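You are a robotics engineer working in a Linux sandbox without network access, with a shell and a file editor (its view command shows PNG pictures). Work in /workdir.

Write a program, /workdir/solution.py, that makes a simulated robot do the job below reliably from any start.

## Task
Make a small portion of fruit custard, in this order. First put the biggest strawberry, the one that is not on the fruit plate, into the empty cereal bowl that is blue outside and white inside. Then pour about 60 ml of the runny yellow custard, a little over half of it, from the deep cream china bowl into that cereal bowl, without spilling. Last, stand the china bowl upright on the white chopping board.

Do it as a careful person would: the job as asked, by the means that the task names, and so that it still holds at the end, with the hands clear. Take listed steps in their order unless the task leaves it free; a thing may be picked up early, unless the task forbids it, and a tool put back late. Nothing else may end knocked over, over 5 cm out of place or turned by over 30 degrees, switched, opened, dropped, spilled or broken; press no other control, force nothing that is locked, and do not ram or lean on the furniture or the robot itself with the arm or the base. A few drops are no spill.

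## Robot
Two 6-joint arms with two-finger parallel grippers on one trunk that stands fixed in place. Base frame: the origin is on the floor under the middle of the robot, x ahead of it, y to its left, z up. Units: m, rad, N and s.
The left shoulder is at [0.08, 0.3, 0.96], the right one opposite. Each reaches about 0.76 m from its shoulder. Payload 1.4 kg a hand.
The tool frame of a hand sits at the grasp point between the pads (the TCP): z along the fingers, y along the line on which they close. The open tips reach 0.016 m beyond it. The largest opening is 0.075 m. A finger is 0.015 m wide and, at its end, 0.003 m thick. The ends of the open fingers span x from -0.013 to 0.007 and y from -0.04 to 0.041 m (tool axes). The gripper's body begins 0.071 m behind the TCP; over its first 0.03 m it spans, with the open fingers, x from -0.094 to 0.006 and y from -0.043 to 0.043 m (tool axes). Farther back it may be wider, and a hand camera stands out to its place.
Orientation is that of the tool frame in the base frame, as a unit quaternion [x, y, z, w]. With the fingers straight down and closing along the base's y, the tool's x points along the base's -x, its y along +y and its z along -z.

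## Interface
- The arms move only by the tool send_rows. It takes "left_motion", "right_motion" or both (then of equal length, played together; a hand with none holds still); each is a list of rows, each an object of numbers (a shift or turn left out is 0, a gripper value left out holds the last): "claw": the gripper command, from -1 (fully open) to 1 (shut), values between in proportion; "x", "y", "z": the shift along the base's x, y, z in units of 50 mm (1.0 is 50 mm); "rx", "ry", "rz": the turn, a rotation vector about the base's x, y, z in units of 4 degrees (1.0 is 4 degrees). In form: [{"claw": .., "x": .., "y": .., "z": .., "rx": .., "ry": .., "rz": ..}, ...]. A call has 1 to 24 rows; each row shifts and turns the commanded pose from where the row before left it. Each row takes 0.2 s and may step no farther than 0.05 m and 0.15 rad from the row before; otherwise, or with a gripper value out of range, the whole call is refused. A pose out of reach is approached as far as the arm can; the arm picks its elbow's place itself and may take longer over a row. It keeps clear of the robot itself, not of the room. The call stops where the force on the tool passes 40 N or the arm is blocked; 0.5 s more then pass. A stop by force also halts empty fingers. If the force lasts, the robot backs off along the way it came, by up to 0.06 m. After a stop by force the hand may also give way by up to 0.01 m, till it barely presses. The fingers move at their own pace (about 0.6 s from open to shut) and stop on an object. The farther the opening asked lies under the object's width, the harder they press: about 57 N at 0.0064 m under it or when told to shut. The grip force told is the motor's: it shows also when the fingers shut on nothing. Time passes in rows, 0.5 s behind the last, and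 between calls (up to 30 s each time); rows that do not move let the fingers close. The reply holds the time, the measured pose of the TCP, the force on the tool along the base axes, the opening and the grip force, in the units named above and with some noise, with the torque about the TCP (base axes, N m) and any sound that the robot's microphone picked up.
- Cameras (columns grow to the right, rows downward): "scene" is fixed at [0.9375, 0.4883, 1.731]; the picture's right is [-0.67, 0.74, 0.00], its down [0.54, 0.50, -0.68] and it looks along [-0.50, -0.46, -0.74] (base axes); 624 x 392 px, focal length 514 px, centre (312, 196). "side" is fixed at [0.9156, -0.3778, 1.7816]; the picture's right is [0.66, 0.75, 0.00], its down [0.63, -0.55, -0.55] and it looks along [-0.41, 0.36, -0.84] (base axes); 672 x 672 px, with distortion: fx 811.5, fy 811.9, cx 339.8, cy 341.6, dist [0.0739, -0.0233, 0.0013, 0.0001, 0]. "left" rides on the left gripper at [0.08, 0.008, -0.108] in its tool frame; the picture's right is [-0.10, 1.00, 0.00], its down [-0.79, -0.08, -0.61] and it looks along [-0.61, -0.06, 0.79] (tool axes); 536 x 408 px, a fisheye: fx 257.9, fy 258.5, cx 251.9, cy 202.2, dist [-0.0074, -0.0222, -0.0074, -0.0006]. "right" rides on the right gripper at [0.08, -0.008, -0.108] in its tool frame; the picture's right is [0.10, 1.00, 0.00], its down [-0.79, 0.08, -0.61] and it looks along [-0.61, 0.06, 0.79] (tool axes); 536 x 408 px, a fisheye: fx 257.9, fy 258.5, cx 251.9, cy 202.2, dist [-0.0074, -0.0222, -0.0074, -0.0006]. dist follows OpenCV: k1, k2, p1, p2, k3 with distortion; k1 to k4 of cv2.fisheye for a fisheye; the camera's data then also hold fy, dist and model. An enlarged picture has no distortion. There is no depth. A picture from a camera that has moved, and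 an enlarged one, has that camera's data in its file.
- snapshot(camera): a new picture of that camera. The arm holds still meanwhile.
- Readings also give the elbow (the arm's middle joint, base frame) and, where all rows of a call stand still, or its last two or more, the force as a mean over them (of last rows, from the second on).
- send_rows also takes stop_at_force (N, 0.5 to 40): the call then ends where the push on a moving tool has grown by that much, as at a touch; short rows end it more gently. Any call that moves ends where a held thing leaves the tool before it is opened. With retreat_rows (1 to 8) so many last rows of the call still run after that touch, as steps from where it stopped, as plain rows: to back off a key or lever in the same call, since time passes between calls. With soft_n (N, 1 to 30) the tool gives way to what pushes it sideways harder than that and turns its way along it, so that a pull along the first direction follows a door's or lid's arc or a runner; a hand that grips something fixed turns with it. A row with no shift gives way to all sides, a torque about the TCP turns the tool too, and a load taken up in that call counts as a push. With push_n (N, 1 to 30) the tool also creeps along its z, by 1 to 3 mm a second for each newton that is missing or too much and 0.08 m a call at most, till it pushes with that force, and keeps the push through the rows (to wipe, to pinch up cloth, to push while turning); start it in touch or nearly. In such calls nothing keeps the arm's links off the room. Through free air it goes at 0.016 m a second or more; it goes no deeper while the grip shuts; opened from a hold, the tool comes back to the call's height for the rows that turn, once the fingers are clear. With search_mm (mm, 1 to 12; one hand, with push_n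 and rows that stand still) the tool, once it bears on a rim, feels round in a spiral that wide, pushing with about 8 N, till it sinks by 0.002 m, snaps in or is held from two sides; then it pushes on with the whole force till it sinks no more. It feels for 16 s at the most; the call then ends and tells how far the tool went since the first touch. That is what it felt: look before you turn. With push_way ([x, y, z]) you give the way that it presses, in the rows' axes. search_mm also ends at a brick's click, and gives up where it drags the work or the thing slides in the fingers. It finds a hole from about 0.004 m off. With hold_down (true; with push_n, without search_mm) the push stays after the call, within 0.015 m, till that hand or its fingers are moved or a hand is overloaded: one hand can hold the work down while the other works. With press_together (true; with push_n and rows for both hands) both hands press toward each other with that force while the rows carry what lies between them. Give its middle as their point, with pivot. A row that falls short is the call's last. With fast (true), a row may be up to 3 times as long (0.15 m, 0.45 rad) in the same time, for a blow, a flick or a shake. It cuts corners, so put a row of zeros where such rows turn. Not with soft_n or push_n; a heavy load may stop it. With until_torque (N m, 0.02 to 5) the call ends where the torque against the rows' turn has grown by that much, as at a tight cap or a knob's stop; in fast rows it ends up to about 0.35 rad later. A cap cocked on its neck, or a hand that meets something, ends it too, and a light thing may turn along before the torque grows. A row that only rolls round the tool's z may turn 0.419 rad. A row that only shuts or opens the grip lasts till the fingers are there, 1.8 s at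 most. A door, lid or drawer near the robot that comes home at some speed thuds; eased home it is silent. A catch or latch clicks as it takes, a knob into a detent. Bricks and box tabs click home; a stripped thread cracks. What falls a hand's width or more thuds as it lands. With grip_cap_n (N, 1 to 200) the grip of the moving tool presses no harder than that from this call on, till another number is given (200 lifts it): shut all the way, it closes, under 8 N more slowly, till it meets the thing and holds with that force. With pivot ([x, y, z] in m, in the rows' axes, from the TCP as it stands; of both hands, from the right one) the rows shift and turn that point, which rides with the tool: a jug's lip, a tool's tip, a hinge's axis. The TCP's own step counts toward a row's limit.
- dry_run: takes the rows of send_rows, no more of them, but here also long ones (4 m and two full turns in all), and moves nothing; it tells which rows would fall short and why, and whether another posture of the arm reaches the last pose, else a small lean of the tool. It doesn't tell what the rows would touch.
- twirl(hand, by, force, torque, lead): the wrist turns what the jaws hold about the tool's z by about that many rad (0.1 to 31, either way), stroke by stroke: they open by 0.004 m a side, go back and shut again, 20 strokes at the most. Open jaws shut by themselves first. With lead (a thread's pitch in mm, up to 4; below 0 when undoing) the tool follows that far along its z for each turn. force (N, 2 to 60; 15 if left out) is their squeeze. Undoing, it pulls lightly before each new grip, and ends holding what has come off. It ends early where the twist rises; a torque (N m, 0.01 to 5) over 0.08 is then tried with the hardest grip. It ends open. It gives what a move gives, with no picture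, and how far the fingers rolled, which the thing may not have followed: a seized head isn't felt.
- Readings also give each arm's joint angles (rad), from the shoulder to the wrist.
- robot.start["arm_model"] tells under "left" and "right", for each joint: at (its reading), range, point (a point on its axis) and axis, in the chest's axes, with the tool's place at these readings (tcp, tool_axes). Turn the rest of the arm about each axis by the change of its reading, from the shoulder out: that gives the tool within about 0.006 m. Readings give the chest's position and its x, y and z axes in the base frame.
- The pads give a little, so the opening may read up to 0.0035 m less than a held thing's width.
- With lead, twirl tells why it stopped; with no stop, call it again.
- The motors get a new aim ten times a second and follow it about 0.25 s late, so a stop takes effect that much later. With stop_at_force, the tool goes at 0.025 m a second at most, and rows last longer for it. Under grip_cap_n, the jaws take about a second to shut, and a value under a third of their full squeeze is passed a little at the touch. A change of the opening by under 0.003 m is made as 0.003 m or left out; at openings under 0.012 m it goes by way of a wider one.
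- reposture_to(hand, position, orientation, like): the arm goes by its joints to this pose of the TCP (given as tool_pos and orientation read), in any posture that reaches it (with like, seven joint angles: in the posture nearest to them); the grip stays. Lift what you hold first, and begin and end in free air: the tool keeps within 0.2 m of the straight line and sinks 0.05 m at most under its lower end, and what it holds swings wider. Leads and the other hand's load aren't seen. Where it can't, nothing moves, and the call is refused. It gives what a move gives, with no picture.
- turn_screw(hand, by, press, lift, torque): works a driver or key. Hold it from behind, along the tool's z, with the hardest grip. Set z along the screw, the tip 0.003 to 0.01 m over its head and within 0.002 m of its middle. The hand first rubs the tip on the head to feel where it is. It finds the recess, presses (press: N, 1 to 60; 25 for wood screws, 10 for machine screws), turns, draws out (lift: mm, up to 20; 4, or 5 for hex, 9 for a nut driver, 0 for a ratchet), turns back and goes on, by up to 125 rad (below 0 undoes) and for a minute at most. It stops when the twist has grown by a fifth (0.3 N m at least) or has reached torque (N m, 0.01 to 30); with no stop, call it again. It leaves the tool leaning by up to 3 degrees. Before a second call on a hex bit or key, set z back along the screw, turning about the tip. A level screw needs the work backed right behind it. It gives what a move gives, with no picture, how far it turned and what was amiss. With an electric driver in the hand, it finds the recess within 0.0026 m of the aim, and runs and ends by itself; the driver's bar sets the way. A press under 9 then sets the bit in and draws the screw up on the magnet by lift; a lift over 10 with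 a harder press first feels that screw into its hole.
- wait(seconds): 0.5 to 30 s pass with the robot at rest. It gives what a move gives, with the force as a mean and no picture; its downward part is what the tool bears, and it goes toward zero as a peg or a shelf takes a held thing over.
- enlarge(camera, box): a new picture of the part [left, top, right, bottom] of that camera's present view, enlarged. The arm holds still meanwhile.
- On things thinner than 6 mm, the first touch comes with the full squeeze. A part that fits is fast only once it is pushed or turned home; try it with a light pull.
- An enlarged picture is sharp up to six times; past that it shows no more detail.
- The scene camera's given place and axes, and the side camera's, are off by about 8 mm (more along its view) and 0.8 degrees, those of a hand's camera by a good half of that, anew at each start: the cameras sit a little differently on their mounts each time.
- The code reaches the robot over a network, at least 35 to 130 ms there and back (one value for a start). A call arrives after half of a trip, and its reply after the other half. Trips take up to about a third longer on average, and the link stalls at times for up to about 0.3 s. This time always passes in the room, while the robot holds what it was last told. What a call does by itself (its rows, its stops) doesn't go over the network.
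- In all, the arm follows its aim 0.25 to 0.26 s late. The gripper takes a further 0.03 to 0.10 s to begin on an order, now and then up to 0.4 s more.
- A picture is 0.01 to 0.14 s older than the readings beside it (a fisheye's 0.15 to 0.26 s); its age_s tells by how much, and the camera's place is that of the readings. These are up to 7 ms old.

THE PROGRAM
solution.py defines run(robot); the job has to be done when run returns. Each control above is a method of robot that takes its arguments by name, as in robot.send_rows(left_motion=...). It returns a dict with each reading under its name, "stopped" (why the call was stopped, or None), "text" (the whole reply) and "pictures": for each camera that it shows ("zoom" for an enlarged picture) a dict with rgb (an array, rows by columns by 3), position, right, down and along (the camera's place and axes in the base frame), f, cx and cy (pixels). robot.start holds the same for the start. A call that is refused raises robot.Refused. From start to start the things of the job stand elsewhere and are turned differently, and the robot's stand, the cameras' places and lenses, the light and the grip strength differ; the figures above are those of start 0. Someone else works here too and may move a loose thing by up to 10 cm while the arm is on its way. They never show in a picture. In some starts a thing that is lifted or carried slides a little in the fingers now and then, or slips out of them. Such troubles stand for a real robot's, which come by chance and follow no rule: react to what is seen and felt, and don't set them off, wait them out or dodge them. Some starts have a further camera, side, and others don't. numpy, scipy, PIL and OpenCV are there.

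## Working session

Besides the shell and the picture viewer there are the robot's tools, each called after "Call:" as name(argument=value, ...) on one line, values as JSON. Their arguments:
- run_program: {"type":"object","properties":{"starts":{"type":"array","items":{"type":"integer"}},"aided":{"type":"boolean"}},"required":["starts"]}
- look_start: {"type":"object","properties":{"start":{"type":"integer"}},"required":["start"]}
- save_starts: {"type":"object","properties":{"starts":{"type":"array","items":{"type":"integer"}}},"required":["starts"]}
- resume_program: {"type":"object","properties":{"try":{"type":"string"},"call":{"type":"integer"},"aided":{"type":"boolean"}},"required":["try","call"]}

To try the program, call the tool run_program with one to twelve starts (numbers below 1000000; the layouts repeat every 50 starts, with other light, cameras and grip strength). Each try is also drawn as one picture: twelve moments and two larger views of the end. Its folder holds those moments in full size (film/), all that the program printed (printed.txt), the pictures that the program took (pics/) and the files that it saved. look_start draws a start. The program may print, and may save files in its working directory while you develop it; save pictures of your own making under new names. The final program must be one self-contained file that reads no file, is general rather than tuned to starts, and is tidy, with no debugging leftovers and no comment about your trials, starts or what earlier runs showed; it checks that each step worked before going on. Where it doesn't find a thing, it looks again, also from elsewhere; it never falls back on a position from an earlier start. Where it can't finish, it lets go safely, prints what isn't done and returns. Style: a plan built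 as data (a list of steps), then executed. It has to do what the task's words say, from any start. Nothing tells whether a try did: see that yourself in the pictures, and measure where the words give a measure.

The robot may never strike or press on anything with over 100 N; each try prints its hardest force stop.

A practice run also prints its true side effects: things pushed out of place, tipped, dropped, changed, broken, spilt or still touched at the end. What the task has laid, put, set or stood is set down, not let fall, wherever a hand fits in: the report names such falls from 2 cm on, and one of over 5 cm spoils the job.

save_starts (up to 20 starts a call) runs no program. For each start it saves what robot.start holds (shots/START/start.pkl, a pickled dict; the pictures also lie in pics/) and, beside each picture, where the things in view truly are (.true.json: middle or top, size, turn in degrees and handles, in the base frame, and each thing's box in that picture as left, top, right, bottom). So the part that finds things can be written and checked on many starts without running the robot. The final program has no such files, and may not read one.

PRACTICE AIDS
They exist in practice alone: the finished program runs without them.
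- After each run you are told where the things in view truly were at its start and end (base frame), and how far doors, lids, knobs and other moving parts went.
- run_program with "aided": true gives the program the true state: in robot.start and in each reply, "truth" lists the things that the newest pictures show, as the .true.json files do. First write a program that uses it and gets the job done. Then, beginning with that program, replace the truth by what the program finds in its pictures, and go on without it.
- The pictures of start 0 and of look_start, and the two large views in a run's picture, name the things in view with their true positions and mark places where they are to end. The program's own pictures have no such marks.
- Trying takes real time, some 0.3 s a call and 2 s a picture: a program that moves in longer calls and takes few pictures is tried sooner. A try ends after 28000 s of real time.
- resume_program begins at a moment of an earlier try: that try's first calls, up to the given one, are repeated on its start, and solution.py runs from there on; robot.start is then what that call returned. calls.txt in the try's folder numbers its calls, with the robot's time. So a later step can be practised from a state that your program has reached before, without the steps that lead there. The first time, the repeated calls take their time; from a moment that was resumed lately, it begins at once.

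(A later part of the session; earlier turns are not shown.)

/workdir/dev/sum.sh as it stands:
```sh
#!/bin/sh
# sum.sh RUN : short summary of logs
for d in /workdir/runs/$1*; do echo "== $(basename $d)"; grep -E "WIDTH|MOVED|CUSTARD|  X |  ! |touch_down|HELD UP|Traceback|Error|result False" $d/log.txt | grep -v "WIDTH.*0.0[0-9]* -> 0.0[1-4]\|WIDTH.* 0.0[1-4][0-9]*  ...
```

Call:
run_program(starts=[40763,34818,40776,33062,64931,40620,15073,21703,11316,770377,573139,506017], aided=true)

```text
start 40763: the program ran to its end; ended at 930 s after 826 calls; force stops 0; side effects: spilled 34 ml or g; something was spilt; picture: runs/041_start40763/film.png
truly, at the start (base frame, m): big strawberry middle [0.534, -0.033, 0.918], turned -53.0 degrees; cereal bowl middle [0.673, -0.085, 0.934], turned 179.0 degrees; deep china bowl middle [0.587, -0.309, 0.926], turned 177.0 degrees; chopping board top [0.562, 0.242, 0.912], turned 97.0 degrees; chopping board middle [0.562, 0.242, 0.906], turned 97.0 degrees; top counter drawer middle [0.682, -0.3, 0.771], slid to 0.0 (shut 0.0, open 0.475); spoon middle [0.732, -0.365, 0.909], turned 85.0 degrees; kitchen scale tare button middle [0.758, 0.239, 0.919], slid to -0.0 (shut 0.0, open 0.002); second counter drawer middle [0.682, -0.3, 0.629], slid to 0.0 (shut 0.0, open 0.475); baking cupboard door middle [0.484, 0.313, 0.506], turned to 0.0 degrees (shut 0.0, open 108.0); glass sugar bowl middle [0.82, -0.238, 0.926], turned -90.0 degrees; kitchen scale middle [0.84, 0.3, 0.909], turned -86.0 degrees
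truly, at the end (base frame, m): big strawberry middle [0.695, -0.082, 0.927], turned -77.0 degrees; cereal bowl middle [0.673, -0.085, 0.934], turned 179.0 degrees; deep china bowl middle [0.55, 0.156, 0.938], turned -157.0 degrees; chopping board top [0.562, 0.242, 0.912], turned 97.0 degrees; chopping board middle [0.562, 0.242, 0.906], turned 97.0 degrees; spoon middle [0.732, -0.365, 0.909], turned 85.0 degrees; kitchen scale tare button middle [0.758, 0.239, 0.919], slid to -0.0 (shut 0.0, open 0.002); top counter drawer middle [0.682, -0.3, 0.771], slid to 0.0 (shut 0.0, open 0.475)
truly, parts that move: top counter drawer slides from 0 (shut) to 475 (open) mm: 0 at the start, 0 to 0 on the way, 0 at the end; kitchen scale tare button slides from 0 (shut) to 2 (open) mm: -0 at the start, -0 to -0 on the way, -0 at the end; second counter drawer slides from 0 (shut) to 475 (open) mm: 0 at the start, 0 to 0 on the way, 0 at the end; baking cupboard door turns from 0 (shut) to 108 (open) degrees: 0 at the start, 0 to 0 on the way, 0 at the end
Trouble while trying to pour 60 ml of custard into the cereal bowl: the right arm was stopped: stopped in row 5 (right hand): the held thing left the tool; the commanded pose is now the measured one.
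Trouble while trying to pour 60 ml of custard into the cereal bowl: the custard does not run out.
Trouble while trying to pour 60 ml of custard into the cereal bowl: the china bowl has slid too far in the fingers.
Trouble while trying to pour 60 ml of custard into the cereal bowl: the right hand does not get to its place.
Trouble while trying to pour 60 ml of custard into the cereal bowl: the china bowl has slid too far in the fingers.
Trouble while trying to pour 60 ml of custard into the cereal bowl: the china bowl has slid too far in the fingers.
Done, with about 56 ml of custard poured.

start 34818: the program ran to its end; ended at 262 s after 219 calls; force stops 0; side effects: none; picture: runs/041_start34818/film.png
truly, at the start (base frame, m): big strawberry middle [0.476, 0.074, 0.918], turned 84.0 degrees; cereal bowl middle [0.603, 0.003, 0.934], turned 100.0 degrees; deep china bowl middle [0.552, -0.269, 0.926], turned -26.0 degrees; chopping board top [0.569, 0.289, 0.912], turned 83.0 degrees; chopping board middle [0.569, 0.289, 0.906], turned 83.0 degrees; top counter drawer middle [0.682, -0.2, 0.771], slid to 0.0 (shut 0.0, open 0.475); spoon middle [0.732, -0.265, 0.909], turned 85.0 degrees; kitchen scale tare button middle [0.758, 0.339, 0.919], slid to -0.0 (shut 0.0, open 0.002); second counter drawer middle [0.682, -0.2, 0.629], slid to 0.0 (shut 0.0, open 0.475); baking cupboard door middle [0.484, 0.413, 0.506], turned to 0.0 degrees (shut 0.0, open 108.0)
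truly, at the end (base frame, m): big strawberry middle [0.582, -0.003, 0.927], turned -151.0 degrees; cereal bowl middle [0.603, 0.003, 0.934], turned 100.0 degrees; deep china bowl middle [0.517, 0.206, 0.938], turned 26.0 degrees; chopping board top [0.569, 0.289, 0.912], turned 83.0 degrees; chopping board middle [0.569, 0.289, 0.906], turned 83.0 degrees; spoon middle [0.732, -0.265, 0.909], turned 85.0 degrees; kitchen scale tare button middle [0.758, 0.339, 0.919], slid to -0.0 (shut 0.0, open 0.002); top counter drawer middle [0.682, -0.2, 0.771], slid to 0.0 (shut 0.0, open 0.475)
truly, parts that move: top counter drawer slides from 0 (shut) to 475 (open) mm: 0 at the start, 0 to 0 on the way, 0 at the end; kitchen scale tare button slides from 0 (shut) to 2 (open) mm: -0 at the start, -0 to -0 on the way, -0 at the end; second counter drawer slides from 0 (shut) to 475 (open) mm: 0 at the start, 0 to 0 on the way, 0 at the end; baking cupboard door turns from 0 (shut) to 108 (open) degrees: 0 at the start, 0 to 0 on the way, 0 at the end
Trouble while trying to pour 60 ml of custard into the cereal bowl: the china bowl has slid too far in the fingers.
Done, with about 59 ml of custard poured.

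start 40776: the program ran to its end; ended at 308 s after 264 calls; force stops 0; side effects: none; picture: runs/041_start40776/film.png
truly, at the start (base frame, m): big strawberry middle [0.563, -0.026, 0.918], turned -87.0 degrees; cereal bowl middle [0.692, 0.005, 0.934], turned -90.0 degrees; deep china bowl middle [0.553, -0.18, 0.926], turned 116.0 degrees; chopping board top [0.619, 0.285, 0.912], turned -91.0 degrees; chopping board middle [0.619, 0.285, 0.906], turned -91.0 degrees; top counter drawer middle [0.732, -0.15, 0.771], slid to 0.0 (shut 0.0, open 0.475); spoon middle [0.782, -0.215, 0.909], turned 85.0 degrees; kitchen scale tare button middle [0.808, 0.389, 0.919], slid to -0.0 (shut 0.0, open 0.002); baking cupboard door middle [0.534, 0.463, 0.506], turned to 0.0 degrees (shut 0.0, open 108.0); second counter drawer middle [0.732, -0.15, 0.629], slid to 0.0 (shut 0.0, open 0.475)
truly, at the end (base frame, m): big strawberry middle [0.659, 0.007, 0.926], turned -104.0 degrees; cereal bowl middle [0.663, -0.008, 0.934], turned -95.0 degrees; deep china bowl middle [0.6, 0.221, 0.938], turned 145.0 degrees; chopping board top [0.619, 0.285, 0.912], turned -91.0 degrees; chopping board middle [0.619, 0.285, 0.906], turned -91.0 degrees
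truly, parts that move: top counter drawer slides from 0 (shut) to 475 (open) mm: 0 at the start, 0 to 0 on the way, 0 at the end; kitchen scale tare button slides from 0 (shut) to 2 (open) mm: -0 at the start, -0 to -0 on the way, -0 at the end; baking cupboard door turns from 0 (shut) to 108 (open) degrees: 0 at the start, 0 to 0 on the way, 0 at the end; second counter drawer slides from 0 (shut) to 475 (open) mm: 0 at the start, 0 to 0 on the way, 0 at the end
Done, with about 62 ml of custard poured.

start 33062: the program ran to its end; ended at 404 s after 349 calls; force stops 0; side effects: none; picture: runs/041_start33062/film.png
truly, at the start (base frame, m): big strawberry middle [0.426, -0.169, 0.918], turned -56.0 degrees; cereal bowl middle [0.598, -0.112, 0.934], turned -65.0 degrees; deep china bowl middle [0.538, -0.414, 0.926], turned 11.0 degrees; chopping board top [0.501, 0.251, 0.912], turned -90.0 degrees; chopping board middle [0.501, 0.251, 0.906], turned -90.0 degrees; top counter drawer middle [0.632, -0.3, 0.771], slid to 0.0 (shut 0.0, open 0.475); spoon middle [0.682, -0.365, 0.909], turned 85.0 degrees; baking cupboard door middle [0.434, 0.313, 0.506], turned to 0.0 degrees (shut 0.0, open 108.0); kitchen scale tare button middle [0.708, 0.239, 0.919], slid to -0.0 (shut 0.0, open 0.002); second counter drawer middle [0.632, -0.3, 0.629], slid to 0.0 (shut 0.0, open 0.475)
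truly, at the end (base frame, m): big strawberry middle [0.614, -0.099, 0.927], turned -61.0 degrees; cereal bowl middle [0.598, -0.112, 0.934], turned -65.0 degrees; deep china bowl middle [0.499, 0.192, 0.938], turned 66.0 degrees; chopping board top [0.501, 0.251, 0.912], turned -90.0 degrees; chopping board middle [0.501, 0.251, 0.906], turned -90.0 degrees; spoon middle [0.682, -0.365, 0.909], turned 85.0 degrees; top counter drawer middle [0.632, -0.3, 0.771], slid to 0.0 (shut 0.0, open 0.475)
truly, parts that move: top counter drawer slides from 0 (shut) to 475 (open) mm: 0 at the start, 0 to 0 on the way, 0 at the end; baking cupboard door turns from 0 (shut) to 108 (open) degrees: 0 at the start, 0 to 0 on the way, 0 at the end; kitchen scale tare button slides from 0 (shut) to 2 (open) mm: -0 at the start, -0 to -0 on the way, -0 at the end; second counter drawer slides from 0 (shut) to 475 (open) mm: 0 at the start, 0 to 0 on the way, 0 at the end
Trouble while trying to pour 60 ml of custard into the cereal bowl: the china bowl has slid too far in the fingers.
Trouble while trying to pour 60 ml of custard into the cereal bowl: the china bowl has slid too far in the fingers.
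Done, with about 58 ml of custard poured.

start 64931: the program ran to its end; ended at 194 s after 164 calls; force stops 0; side effects: none; picture: runs/041_start64931/film.png
truly, at the start (base frame, m): big strawberry middle [0.413, -0.089, 0.918], turned 123.0 degrees; cereal bowl middle [0.537, -0.063, 0.934], turned -85.0 degrees; deep china bowl middle [0.454, -0.324, 0.926], turned 24.0 degrees; chopping board top [0.438, 0.228, 0.912], turned -78.0 degrees; top counter drawer middle [0.582, -0.25, 0.771], slid to 0.0 (shut 0.0, open 0.475); chopping board middle [0.438, 0.228, 0.906], turned -78.0 degrees; spoon middle [0.632, -0.315, 0.909], turned 85.0 degrees; second counter drawer middle [0.582, -0.25, 0.629], slid to 0.0 (shut 0.0, open 0.475); glass sugar bowl middle [0.72, -0.188, 0.926], turned -90.0 degrees
truly, at the end (base frame, m): big strawberry middle [0.542, -0.134, 0.926], turned 152.0 degrees; cereal bowl middle [0.527, -0.137, 0.934], turned -87.0 degrees; deep china bowl middle [0.468, 0.174, 0.938], turned 65.0 degrees; chopping board top [0.438, 0.228, 0.912], turned -78.0 degrees; spoon middle [0.632, -0.315, 0.909], turned 85.0 degrees; top counter drawer middle [0.582, -0.25, 0.771], slid to 0.0 (shut 0.0, open 0.475)
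truly, parts that move: top counter drawer slides from 0 (shut) to 475 (open) mm: 0 at the start, 0 to 0 on the way, 0 at the end; second counter drawer slides from 0 (shut) to 475 (open) mm: 0 at the start, 0 to 0 on the way, 0 at the end; kitchen scale tare button slides from 0 (shut) to 2 (open) mm: -0 at the start, -0 to -0 on the way, -0 at the end
Done, with about 60 ml of custard poured.

start 40620: the program ran to its end; ended at 206 s after 175 calls; force stops 0; side effects: none; picture: runs/041_start40620/film.png
truly, at the start (base frame, m): big strawberry middle [0.505, 0.008, 0.918], turned -151.0 degrees; cereal bowl middle [0.632, -0.066, 0.934], turned 84.0 degrees; deep china bowl middle [0.564, -0.283, 0.926], turned -168.0 degrees; chopping board top [0.556, 0.276, 0.912], turned -67.0 degrees; chopping board middle [0.556, 0.276, 0.906], turned -67.0 degrees; top counter drawer middle [0.682, -0.25, 0.771], slid to 0.0 (shut 0.0, open 0.475); spoon middle [0.732, -0.315, 0.909], turned 85.0 degrees; second counter drawer middle [0.682, -0.25, 0.629], slid to 0.0 (shut 0.0, open 0.475); baking cupboard door middle [0.484, 0.363, 0.506], turned to 0.0 degrees (shut 0.0, open 108.0); glass sugar bowl middle [0.82, -0.188, 0.926], turned -90.0 degrees
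truly, at the end (base frame, m): big strawberry middle [0.642, -0.064, 0.926], turned -166.0 degrees; cereal bowl middle [0.632, -0.066, 0.934], turned 84.0 degrees; deep china bowl middle [0.57, 0.178, 0.938], turned -128.0 degrees; chopping board top [0.556, 0.276, 0.912], turned -67.0 degrees; chopping board middle [0.556, 0.276, 0.906], turned -67.0 degrees; spoon middle [0.732, -0.315, 0.909], turned 85.0 degrees; top counter drawer middle [0.682, -0.25, 0.771], slid to 0.0 (shut 0.0, open 0.475)
truly, parts that move: top counter drawer slides from 0 (shut) to 475 (open) mm: 0 at the start, 0 to 0 on the way, 0 at the end; second counter drawer slides from 0 (shut) to 475 (open) mm: 0 at the start, 0 to 0 on the way, 0 at the end; baking cupboard door turns from 0 (shut) to 108 (open) degrees: 0 at the start, 0 to 0 on the way, 0 at the end; kitchen scale tare button slides from 0 (shut) to 2 (open) mm: -0 at the start, -0 to -0 on the way, -0 at the end
Done, with about 60 ml of custard poured.

start 15073: the program ran to its end; ended at 204 s after 168 calls; force stops 0; side effects: none; picture: runs/041_start15073/film.png
truly, at the start (base frame, m): big strawberry middle [0.452, -0.039, 0.918], turned 153.0 degrees; cereal bowl middle [0.634, -0.006, 0.934], turned 157.0 degrees; deep china bowl middle [0.512, -0.345, 0.926], turned -57.0 degrees; chopping board top [0.536, 0.292, 0.912], turned -98.0 degrees; chopping board middle [0.536, 0.292, 0.906], turned -98.0 degrees; top counter drawer middle [0.632, -0.25, 0.771], slid to 0.0 (shut 0.0, open 0.475); spoon middle [0.682, -0.315, 0.909], turned 85.0 degrees; kitchen scale tare button middle [0.708, 0.289, 0.919], slid to -0.0 (shut 0.0, open 0.002); baking cupboard door middle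 [0.434, 0.363, 0.506], turned to 0.0 degrees (shut 0.0, open 108.0); second counter drawer middle [0.632, -0.25, 0.629], slid to 0.0 (shut 0.0, open 0.475)
truly, at the end (base frame, m): big strawberry middle [0.654, 0.005, 0.927], turned 148.0 degrees; cereal bowl middle [0.634, -0.006, 0.934], turned 157.0 degrees; deep china bowl middle [0.496, 0.215, 0.938], turned -1.0 degrees; chopping board top [0.536, 0.292, 0.912], turned -98.0 degrees; chopping board middle [0.536, 0.292, 0.906], turned -98.0 degrees; spoon middle [0.682, -0.315, 0.909], turned 85.0 degrees; kitchen scale tare button middle [0.708, 0.289, 0.919], slid to -0.0 (shut 0.0, open 0.002); top counter drawer middle [0.632, -0.25, 0.771], slid to 0.0 (shut 0.0, open 0.475)
truly, parts that move: top counter drawer slides from 0 (shut) to 475 (open) mm: 0 at the start, 0 to 0 on the way, 0 at the end; kitchen scale tare button slides from 0 (shut) to 2 (open) mm: -0 at the start, -0 to -0 on the way, -0 at the end; baking cupboard door turns from 0 (shut) to 108 (open) degrees: 0 at the start, 0 to 0 on the way, 0 at the end; second counter drawer slides from 0 (shut) to 475 (open) mm: 0 at the start, 0 to 0 on the way, 0 at the end
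Done, with about 59 ml of custard poured.

start 21703: the program ran to its end; ended at 209 s after 162 calls; force stops 0; side effects: none; picture: runs/041_start21703/film.png
truly, at the start (base frame, m): big strawberry middle [0.428, -0.006, 0.918], turned 68.0 degrees; cereal bowl middle [0.612, -0.039, 0.934], turned -104.0 degrees; deep china bowl middle [0.554, -0.32, 0.926], turned 128.0 degrees; chopping board top [0.476, 0.314, 0.912], turned 98.0 degrees; chopping board middle [0.476, 0.314, 0.906], turned 98.0 degrees; top counter drawer middle [0.632, -0.25, 0.771], slid to 0.0 (shut 0.0, open 0.475); spoon middle [0.682, -0.315, 0.909], turned 85.0 degrees; kitchen scale tare button middle [0.708, 0.289, 0.919], slid to -0.0 (shut 0.0, open 0.002); baking cupboard door middle [0.434, 0.363, 0.506], turned to 0.0 degrees (shut 0.0, open 108.0); second counter drawer middle [0.632, -0.25, 0.629], slid to 0.0 (shut 0.0, open 0.475)
truly, at the end (base frame, m): big strawberry middle [0.634, -0.03, 0.928], turned 51.0 degrees; cereal bowl middle [0.612, -0.039, 0.934], turned -104.0 degrees; deep china bowl middle [0.477, 0.239, 0.938], turned -177.0 degrees; chopping board top [0.476, 0.314, 0.912], turned 98.0 degrees; chopping board middle [0.476, 0.314, 0.906], turned 98.0 degrees; spoon middle [0.682, -0.315, 0.909], turned 85.0 degrees; top counter drawer middle [0.632, -0.25, 0.771], slid to 0.0 (shut 0.0, open 0.475); kitchen scale tare button middle [0.708, 0.289, 0.919], slid to -0.0 (shut 0.0, open 0.002)
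truly, parts that move: top counter drawer slides from 0 (shut) to 475 (open) mm: 0 at the start, 0 to 0 on the way, 0 at the end; kitchen scale tare button slides from 0 (shut) to 2 (open) mm: -0 at the start, -0 to -0 on the way, -0 at the end; baking cupboard door turns from 0 (shut) to 108 (open) degrees: 0 at the start, 0 to 0 on the way, 0 at the end; second counter drawer slides from 0 (shut) to 475 (open) mm: 0 at the start, 0 to 0 on the way, 0 at the end
Done, with about 59 ml of custard poured.

start 11316: the program ran to its end; ended at 199 s after 164 calls; force stops 0; side effects: none; picture: runs/041_start11316/film.png
truly, at the start (base frame, m): big strawberry middle [0.415, -0.019, 0.918], turned -65.0 degrees; cereal bowl middle [0.62, -0.051, 0.934], turned 88.0 degrees; deep china bowl middle [0.455, -0.283, 0.926], turned 52.0 degrees; chopping board top [0.497, 0.269, 0.912], turned -74.0 degrees; chopping board middle [0.497, 0.269, 0.906], turned -74.0 degrees; top counter drawer middle [0.632, -0.25, 0.771], slid to 0.0 (shut 0.0, open 0.475); spoon middle [0.682, -0.315, 0.909], turned 85.0 degrees; kitchen scale tare button middle [0.708, 0.289, 0.919], slid to -0.0 (shut 0.0, open 0.002); baking cupboard door middle [0.434, 0.363, 0.506], turned to 0.0 degrees (shut 0.0, open 108.0); second counter drawer middle [0.632, -0.25, 0.629], slid to 0.0 (shut 0.0, open 0.475)
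truly, at the end (base frame, m): big strawberry middle [0.618, -0.057, 0.925], turned -67.0 degrees; cereal bowl middle [0.62, -0.051, 0.934], turned 88.0 degrees; deep china bowl middle [0.508, 0.206, 0.938], turned 99.0 degrees; chopping board top [0.497, 0.269, 0.912], turned -74.0 degrees; chopping board middle [0.497, 0.269, 0.906], turned -74.0 degrees; spoon middle [0.682, -0.315, 0.909], turned 85.0 degrees
truly, parts that move: top counter drawer slides from 0 (shut) to 475 (open) mm: 0 at the start, 0 to 0 on the way, 0 at the end; kitchen scale tare button slides from 0 (shut) to 2 (open) mm: -0 at the start, -0 to -0 on the way, -0 at the end; baking cupboard door turns from 0 (shut) to 108 (open) degrees: 0 at the start, 0 to 0 on the way, 0 at the end; second counter drawer slides from 0 (shut) to 475 (open) mm: 0 at the start, 0 to 0 on the way, 0 at the end
Done, with about 61 ml of custard poured.

start 770377: the program ran to its end; ended at 184 s after 150 calls; force stops 0; side effects: none; picture: runs/041_start770377/film.png
truly, at the start (base frame, m): big strawberry middle [0.432, -0.017, 0.918], turned -2.0 degrees; cereal bowl middle [0.592, -0.095, 0.934], turned -90.0 degrees; deep china bowl middle [0.523, -0.273, 0.926], turned 168.0 degrees; chopping board top [0.483, 0.206, 0.912], turned 99.0 degrees; chopping board middle [0.483, 0.206, 0.906], turned 99.0 degrees; top counter drawer middle [0.632, -0.25, 0.771], slid to 0.0 (shut 0.0, open 0.475); spoon middle [0.682, -0.315, 0.909], turned 85.0 degrees; kitchen scale tare button middle [0.708, 0.289, 0.919], slid to -0.0 (shut 0.0, open 0.002); baking cupboard door middle [0.434, 0.363, 0.506], turned to 0.0 degrees (shut 0.0, open 108.0); second counter drawer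 middle [0.632, -0.25, 0.629], slid to 0.0 (shut 0.0, open 0.475)
truly, at the end (base frame, m): big strawberry middle [0.607, -0.087, 0.926], turned -18.0 degrees; cereal bowl middle [0.592, -0.095, 0.934], turned -90.0 degrees; deep china bowl middle [0.518, 0.158, 0.938], turned -148.0 degrees; chopping board top [0.483, 0.206, 0.912], turned 99.0 degrees; chopping board middle [0.483, 0.206, 0.906], turned 99.0 degrees; spoon middle [0.682, -0.315, 0.909], turned 85.0 degrees; kitchen scale tare button middle [0.708, 0.289, 0.919], slid to -0.0 (shut 0.0, open 0.002); top counter drawer middle [0.632, -0.25, 0.771], slid to 0.0 (shut 0.0, open 0.475)
truly, parts that move: top counter drawer slides from 0 (shut) to 475 (open) mm: 0 at the start, 0 to 0 on the way, 0 at the end; kitchen scale tare button slides from 0 (shut) to 2 (open) mm: -0 at the start, -0 to -0 on the way, -0 at the end; baking cupboard door turns from 0 (shut) to 108 (open) degrees: 0 at the start, 0 to 0 on the way, 0 at the end; second counter drawer slides from 0 (shut) to 475 (open) mm: 0 at the start, 0 to 0 on the way, 0 at the end
Done, with about 62 ml of custard poured.

start 573139: the program ran to its end; ended at 225 s after 184 calls; force stops 0; side effects: none; picture: runs/041_start573139/film.png
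truly, at the start (base frame, m): big strawberry middle [0.5, -0.154, 0.918], turned 3.0 degrees; cereal bowl middle [0.726, -0.038, 0.934], turned 85.0 degrees; deep china bowl middle [0.508, -0.289, 0.926], turned 7.0 degrees; chopping board top [0.568, 0.238, 0.912], turned -95.0 degrees; chopping board middle [0.568, 0.238, 0.906], turned -95.0 degrees; baking cupboard door middle [0.484, 0.363, 0.506], turned to 0.0 degrees (shut 0.0, open 108.0); top counter drawer middle [0.682, -0.25, 0.771], slid to 0.0 (shut 0.0, open 0.475); spoon middle [0.732, -0.315, 0.909], turned 85.0 degrees; kitchen scale middle [0.84, 0.35, 0.909], turned -86.0 degrees
truly, at the end (base frame, m): big strawberry middle [0.718, -0.032, 0.927], turned 1.0 degrees; cereal bowl middle [0.695, -0.044, 0.934], turned 85.0 degrees; deep china bowl middle [0.551, 0.17, 0.938], turned 46.0 degrees; chopping board top [0.568, 0.238, 0.912], turned -95.0 degrees; chopping board middle [0.568, 0.238, 0.906], turned -95.0 degrees
truly, parts that move: baking cupboard door turns from 0 (shut) to 108 (open) degrees: 0 at the start, 0 to 0 on the way, 0 at the end; top counter drawer slides from 0 (shut) to 475 (open) mm: 0 at the start, 0 to 0 on the way, 0 at the end; second counter drawer slides from 0 (shut) to 475 (open) mm: 0 at the start, 0 to 0 on the way, 0 at the end; kitchen scale tare button slides from 0 (shut) to 2 (open) mm: -0 at the start, -0 to -0 on the way, -0 at the end
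Done, with about 59 ml of custard poured.

start 506017: the program ran to its end; ended at 182 s after 143 calls; force stops 0; side effects: none; picture: runs/041_start506017/film.png
truly, at the start (base frame, m): big strawberry middle [0.461, -0.164, 0.918], turned -38.0 degrees; cereal bowl middle [0.611, -0.072, 0.934], turned 169.0 degrees; deep china bowl middle [0.578, -0.342, 0.926], turned -4.0 degrees; chopping board top [0.506, 0.129, 0.912], turned 180.0 degrees; chopping board middle [0.506, 0.129, 0.906], turned 180.0 degrees; top counter drawer middle [0.632, -0.25, 0.771], slid to 0.0 (shut 0.0, open 0.475); spoon middle [0.682, -0.315, 0.909], turned 85.0 degrees; kitchen scale tare button middle [0.708, 0.289, 0.919], slid to -0.0 (shut 0.0, open 0.002); baking cupboard door middle [0.434, 0.363, 0.506], turned to 0.0 degrees (shut 0.0, open 108.0); second counter drawer middle [0.632, -0.25, 0.629], slid to 0.0 (shut 0.0, open 0.475)
truly, at the end (base frame, m): big strawberry middle [0.63, -0.062, 0.926], turned -32.0 degrees; cereal bowl middle [0.611, -0.072, 0.934], turned 169.0 degrees; deep china bowl middle [0.575, 0.105, 0.938], turned 40.0 degrees; chopping board top [0.506, 0.129, 0.912], turned 180.0 degrees; chopping board middle [0.506, 0.129, 0.906], turned 180.0 degrees; spoon middle [0.682, -0.315, 0.909], turned 85.0 degrees; top counter drawer middle [0.632, -0.25, 0.771], slid to 0.0 (shut 0.0, open 0.475)
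truly, parts that move: top counter drawer slides from 0 (shut) to 475 (open) mm: 0 at the start, 0 to 0 on the way, 0 at the end; kitchen scale tare button slides from 0 (shut) to 2 (open) mm: -0 at the start, -0 to -0 on the way, -0 at the end; baking cupboard door turns from 0 (shut) to 108 (open) degrees: 0 at the start, 0 to 0 on the way, 0 at the end; second counter drawer slides from 0 (shut) to 475 (open) mm: 0 at the start, 0 to 0 on the way, 0 at the end
Done, with about 62 ml of custard poured.
```

```bash
cd /workdir && sh dev/sum.sh 041 150 | grep -v "MOVED big straw\|MOVED china \[-\?[0-9].0" | cut -c1-140 | head -120
```

```text
== 041_start11316
 98.7 gauge CUSTARD 106.7 POURED 0.0
 129.7 gauge CUSTARD 56.9 POURED 49.8
 161.6 gauge CUSTARD 46.1 POURED 60.6
 185.1 touch_down z-h 19 21 17 13 5 2 -0 -1 -1 TRUE china [507.0 206.0 938.0] tilt 2
== 041_start15073
 98.3 gauge CUSTARD 106.7 POURED 0.0
 129.3 gauge CUSTARD 56.9 POURED 49.8
 161.9 gauge CUSTARD 47.7 POURED 59.0
 179.5 WIDTH call 149 send_rows 0.0064 -> 0.0061 [0.5153, 0.1639, 0.9536]
 188.3 touch_down z-h 21 14 9 6 3 2 3 2 TRUE china [496.0 215.0 938.0] tilt 1
== 041_start21703
 103.3 gauge CUSTARD 106.3 POURED 0.0
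 135.8 gauge CUSTARD 53.7 POURED 52.6
 168.9 gauge CUSTARD 47.4 POURED 58.9
 187.0 WIDTH call 147 send_rows 0.0065 -> 0.0062 [0.4907, 0.1952, 0.9757]
 192.0 touch_down z-h 16 7 2 2 1 2 TRUE china [477.0 239.0 938.0] tilt 2
== 041_start33062
 82.7 WIDTH call 67 send_rows 0.007 -> 0.0065 [0.5181, -0.4586, 1.0278]
 98.0 gauge CUSTARD 108.2 POURED 0.0
 115.8 WIDTH call 97 wait 0.0065 -> 0.0062 [0.6326, -0.1974, 1.0627]
 128.7 gauge CUSTARD 58.7 POURED 49.4
 159.5 gauge CUSTARD 58.7 POURED 49.4
 170.1 WIDTH call 144 send_rows 0.0062 -> 0.0059 [0.6333, -0.1998, 1.061]
 182.9 WIDTH call 155 send_rows 0.0057 -> 0.0054 [0.519, -0.4526, 1.0319]
 196.6 touch_down z-h 19 14 11 8 5 2 -1 -6 -6 -6 -6 TRUE china [541.0 -421.0 927.0] tilt 4
 233.4 WIDTH call 200 send_rows 0.0067 -> 0.0062 [0.617, -0.2198, 1.0402]
 241.8 gauge CUSTARD 58.6 POURED 49.6
 267.9 WIDTH call 232 send_rows 0.0062 -> 0.0059 [0.6191, -0.2136, 1.0425]
 273.4 gauge CUSTARD 56.7 POURED 51.4
 287.4 WIDTH call 249 send_rows 0.0057 -> 0.0054 [0.6271, -0.1949, 1.0674]
 295.2 WIDTH call 254 send_rows 0.0054 -> 0.0051 [0.6184, -0.2146, 1.0433]
 301.6 WIDTH call 261 send_rows 0.0051 -> 0.0046 [0.5196, -0.4589, 1.0334]
 315.6 touch_down z-h 19 18 14 10 6 3 0 -3 -3 -4 -3 TRUE china [553.0 -429.0 928.0] tilt 7
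 349.4 WIDTH call 305 send_rows 0.0073 -> 0.0067 [0.5264, -0.4712, 1.0292]
 363.6 gauge CUSTARD 49.7 POURED 58.4
 375.3 WIDTH call 327 send_rows 0.0067 -> 0.0062 [0.4929, 0.0841, 1.0358]
 389.6 touch_down z-h 20 17 11 6 3 -0 -1 -1 -1 TRUE china [498.0 191.0 938.0] tilt 2
== 041_start34818
 89.2 WIDTH call 72 send_rows 0.0066 -> 0.006 [0.5469, -0.3115, 1.0155]
 94.1 WIDTH call 75 send_rows 0.006 -> 0.0054 [0.6351, -0.1097, 1.024]
 103.4 gauge CUSTARD 108.4 POURED 0.0
 135.0 gauge CUSTARD 62.7 POURED 45.7
 169.6 WIDTH call 140 send_rows 0.0053 -> 0.0049 [0.551, -0.3117, 1.0329]
 182.6 touch_down z-h 20 20 14 9 5 -0 -2 -2 -2 TRUE china [561.0 -270.0 928.0] tilt 5
 224.7 gauge CUSTARD 49.6 POURED 58.8
 246.4 touch_down z-h 18 12 7 0 0 -0 -0 TRUE china [516.0 205.0 938.0] tilt 2
== 041_start40620
 107.6 gauge CUSTARD 110.2 POURED 0.0
 137.2 gauge CUSTARD 61.6 POURED 48.5
 170.8 gauge CUSTARD 49.7 POURED 60.5
 190.9 touch_down z-h 16 13 2 1 1 0 TRUE china [570.0 178.0 938.0] tilt 0
== 041_start40763
 89.8 WIDTH call 76 send_rows 0.0072 -> 0.0 [0.5999, -0.3101, 1.039]
 89.8 ! call 76 stopped in row 5 (right hand): the held thing left the tool; the commanded pose is now the measured one ['stopped in row 5 (
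 91.9 X settle Trouble('the right arm was stopped: stopped in row 5 (right hand): the held thing left the tool; the commanded pose is now th
 91.9 X aim Trouble('the right arm was stopped: stopped in row 5 (right hand): the held thing left the tool; the commanded pose is now the m
 135.3 gauge CUSTARD 73.0 POURED 0.0
 172.8 gauge CUSTARD 27.8 POURED 45.2
 175.7 WIDTH call 155 send_rows 0.0072 -> 0.0068 [0.687, -0.199, 1.0251]
 191.2 gauge CUSTARD 27.2 POURED 45.8
 220.6 WIDTH call 195 send_rows 0.0068 -> 0.0062 [0.6609, -0.2055, 1.0091]
 232.3 gauge CUSTARD 26.1 POURED 46.9
 270.7 gauge CUSTARD 26.3 POURED 46.7
 286.4 WIDTH call 255 send_rows 0.0062 -> 0.0059 [0.6547, -0.1841, 1.0457]
 305.2 gauge CUSTARD 26.2 POURED 46.8
 340.9 gauge CUSTARD 26.0 POURED 47.0
 379.8 gauge CUSTARD 22.6 POURED 50.4
 421.7 gauge CUSTARD 17.8 POURED 55.2
 424.7 WIDTH call 373 send_rows 0.0057 -> 0.0053 [0.6478, -0.2083, 1.0315]
 448.0 touch_down z-h 18 13 10 4 -2 -4 -5 -4 TRUE china [588.0 -344.0 927.0] tilt 2
 497.8 gauge CUSTARD 18.2 POURED 54.9
 533.9 WIDTH call 480 send_rows 0.007 -> 0.0066 [0.6774, -0.2006, 1.0189]
 533.9 X settle Trouble('the right hand does not get to its place')
 533.9 X aim Trouble('the right hand does not get to its place')
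 546.3 gauge CUSTARD 18.3 POURED 54.7
 582.3 gauge CUSTARD 18.3 POURED 54.7
 619.3 gauge CUSTARD 17.9 POURED 55.2
 657.2 gauge CUSTARD 18.4 POURED 54.6
 697.0 gauge CUSTARD 18.0 POURED 55.1
 732.1 WIDTH call 649 send_rows 0.0064 -> 0.0057 [0.6688, -0.203, 1.0339]
 741.9 gauge CUSTARD 17.7 POURED 55.4
 769.6 WIDTH call 682 send_rows 0.0056 -> 0.0051 [0.663, -0.1908, 1.0402]
 781.3 WIDTH call 693 send_rows 0.0051 -> 0.0048 [0.5581, -0.3827, 0.9835]
 790.0 touch_down z-h 15 14 10 4 -1 -3 -3 -3 TRUE china [601.0 -350.0 929.0] tilt 9
 824.2 WIDTH call 729 send_rows 0.0066 -> 0.0046 [0.6728, -0.2033, 1.0182]
 843.5 touch_down z-h 16 14 8 2 -3 -5 -5 -5 TRUE china [614.0 -355.0 926.0] tilt 2
 883.1 WIDTH call 783 send_rows 0.0072 -> 0.0068 [0.6748, -0.197, 1.0094]
 885.5 WIDTH call 788 send_rows 0.0066 -> 0.0061 [0.6752, -0.1962, 1.0079]
 894.5 gauge CUSTARD 16.8 POURED 56.3
 905.5 WIDTH call 808 send_rows 0.0061 -> 0.0056 [0.5323, 0.066, 1.0281]
 915.9 touch_down z-h 16 6 6 3 3 3 TRUE china [547.0 155.0 940.0] tilt 6
== 041_start40776
 21.7 MOVED cereal bowl [3.0 2.0 3.0] call 18 send_rows hand [0.6679, -0.0625, 0.9527]
 24.3 MOVED cereal bowl [-24.0 -13.0 1.0] call 19 send_rows hand [0.6425, -0.0748, 0.9515]
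 25.6 MOVED cereal bowl [-10.0 -5.0 0.0] call 20 send_rows hand [0.6329, -0.0803, 0.9515]
 27.5 MOVED cereal bowl [3.0 4.0 -4.0] call 21 send_rows hand [0.6334, -0.0785, 0.9523]
 117.6 WIDTH call 95 send_rows 0.007 -> 0.0064 [0.5538, -0.2252, 1.0187]
 131.8 gauge CUSTARD 110.9 POURED 0.0
 136.2 WIDTH call 116 send_rows 0.0064 -> 0.0058 [0.6688, -0.1199, 1.0219]
 145.4 WIDTH call 127 send_rows 0.0058 -> 0.0054 [0.6369, -0.1402, 1.0273]
 151.1 gauge CUSTARD 110.4 POURED 0.5
 181.8 gauge CUSTARD 68.5 POURED 42.4
 216.9 gauge CUSTARD 48.9 POURED 62.0
 236.6 touch_down z-h 19 13 8 3 -1 -3 -4 -4 TRUE china [557.0 -139.0 927.0] tilt 3
 247.2 WIDTH call 213 send_rows 0.0355 -> 0.0 [0.3649, 0.3041, 1.03]
 296.3 touch_down z-h 17 14 9 3 -0 0 -0 0 TRUE china [598.0 223.0 940.0] tilt 5
== 041_start506017
 88.8 gauge CUSTARD 102.5 POURED 0.0
 101.2 WIDTH call 78 send_rows 0.0068 -> 0.0064 [0.6402, -0.1506, 1.0764]
 115.8 gauge CUSTARD 55.4 POURED 47.2
 148.0 gauge CUSTARD 40.6 POURED 61.9
 168.5 touch_down z-h 20 20 15 10 3 2 3 3 TRUE china [574.0 105.0 938.0] tilt 2
== 041_start573139
 18.0 MOVED cereal bowl [3.0 8.0 1.0] call 16 send_rows hand [0.7144, -0.1013, 0.9686]
 20.5 MOVED cereal bowl [-28.0 -11.0 1.0] call 17 send_rows hand [0.6859, -0.112, 0.969]
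 21.5 MOVED cereal bowl [-7.0 -3.0 0.0] call 18 send_rows hand [0.6788, -0.1154, 0.9688]
 115.1 WIDTH call 88 send_rows 0.0071 -> 0.0065 [0.6825, -0.1594, 1.0328]
 123.7 gauge CUSTARD 108.0 POURED 0.0
 157.2 gauge CUSTARD 62.9 POURED 45.1
```

```bash
cd /workdir && grep -n -B22 -A6 "left the tool" runs/041_start40763/log.txt | grep -v "fit_\|level_by" | cut -c1-200 | head -50
```

```text
71-  68.5   swing (calls 55-55) right at [499.6 -346.2 1012.5] dq [-0.    0.01 -0.01  0.02 -0.01 -0.01]
72-  69.2   settle (calls 56-56) right to [499.7 -347.5 1015.0] miss [-0.4 -1.1 -1.2] [-0.1  0.1 -0.2] elbow 1.98
73-  69.2      find_china 057_right [591.2 -311.1 944.1] tilt 2.0 sup 0.91 err [4.2 -2.1 -6.9] truetilt 0
75-  69.2      find_cereal 058_scene [680.9 -87.0 965.8] tilt 1.4 sup 0.97 err [7.9 -2.0 -2.2] truetilt 0
76-  69.2      find_cereal 059_side [682.3 -87.4 969.8] tilt 1.6 sup 1.00 err [9.3 -2.4 1.8] truetilt 0
77-  69.2     rim_grip_pose [569.0 -352.0 935.0] pitch 58 roll 19 rel [-23.7 -42.9 -16.0]
78-  72.7   settle (calls 60-61) right to [538.4 -348.9 991.0] miss [1.3 -0.6 2.4] [ 0.2 -0.4 -0.2] elbow 1.88
79-  72.7      find_china 062_right [592.8 -306.3 950.8] tilt 0.1 sup 0.85 err [5.8 2.7 -0.2] truetilt 0
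81-  72.7      find_cereal 063_scene [680.9 -86.6 965.4] tilt 1.4 sup 0.97 err [7.9 -1.6 -2.6] truetilt 0
82-  72.7      find_cereal 064_side [682.3 -87.4 969.8] tilt 1.6 sup 1.00 err [9.3 -2.4 1.8] truetilt 0
83-  72.7     rim_grip_pose [569.3 -349.4 935.0] pitch 58 roll 19 rel [-23.5 -43.0 -16.0]
84-  74.6   settle (calls 65-65) right to [538.6 -346.4 991.0] miss [1.3 -0.7 1.7] [-0.2 -0.3 -0.1] elbow 1.88
85-  77.0   come_down (calls 66-66) miss [0.9 -1.0 2.5]
86-  78.4    WIDTH call 67 send_rows 0.0371 -> 0.0072 [0.5698, -0.3496, 0.9207]
87-  78.4   shut (calls 67-67) right at [569.8 -349.6 937.2] width 0.0072 force 52.3 TRUE big straw [695.0 -82.0 927.0] tilt 56 TRUE china [585.0 -308.0 927.0] tilt 3
88-  87.3   settle (calls 73-73) right to [561.6 -349.2 1022.4] miss [3.3 -1.7 -2.0] [-0.1 -0.3 -0.1] elbow 1.69
89-  87.3      find_cereal 074_left [668.5 -81.4 968.9] tilt 0.2 sup 1.00 err [-4.5 3.6 0.9] truetilt 0
92-  89.8    WIDTH call 76 send_rows 0.0072 -> 0.0 [0.5999, -0.3101, 1.039]
93:  89.8    ! call 76 stopped in row 5 (right hand): the held thing left the tool; the commanded pose is now the measured one ['stopped in row 5 (right hand): the held thing left the tool; the comman
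94:  91.9   X settle Trouble('the right arm was stopped: stopped in row 5 (right hand): the held thing left the tool; the commanded pose is now the measured one')
95:  91.9   X aim Trouble('the right arm was stopped: stopped in row 5 (right hand): the held thing left the tool; the commanded pose is now the measured one')
96-  91.9   before open [599.9 -310.0 1055.5] w 0.0000  TRUE big straw [695.0 -82.0 927.0] tilt 56  TRUE china [579.0 -341.0 926.0] tilt 0  TRUE cereal bowl [673.0 -85.0 934.0] tilt 0
97-  92.9    WIDTH call 78 send_rows 0.0 -> 0.03 [0.5999, -0.3103, 1.039]
98-  95.3   swing (calls 79-79) right at [364.7 -298.9 1042.6] dq [ 0.    0.    0.01 -0.01  0.01  0.01]
99-  95.3      find_china 080_scene [586.0 -348.0 962.2] tilt 1.5 sup 0.98 err [7.0 -7.0 11.2] truetilt 0
100-  95.3      find_china 081_side [586.8 -340.5 956.0] tilt 0.3 sup 0.92 err [7.8 0.5 5.0] truetilt 0
101-  95.3   before open [364.7 -298.9 1042.6] w 0.0300  TRUE big straw [695.0 -82.0 927.0] tilt 56  TRUE china [579.0 -341.0 926.0] tilt 0  TRUE cereal bowl [673.0 -85.0 934.0] tilt 0
```

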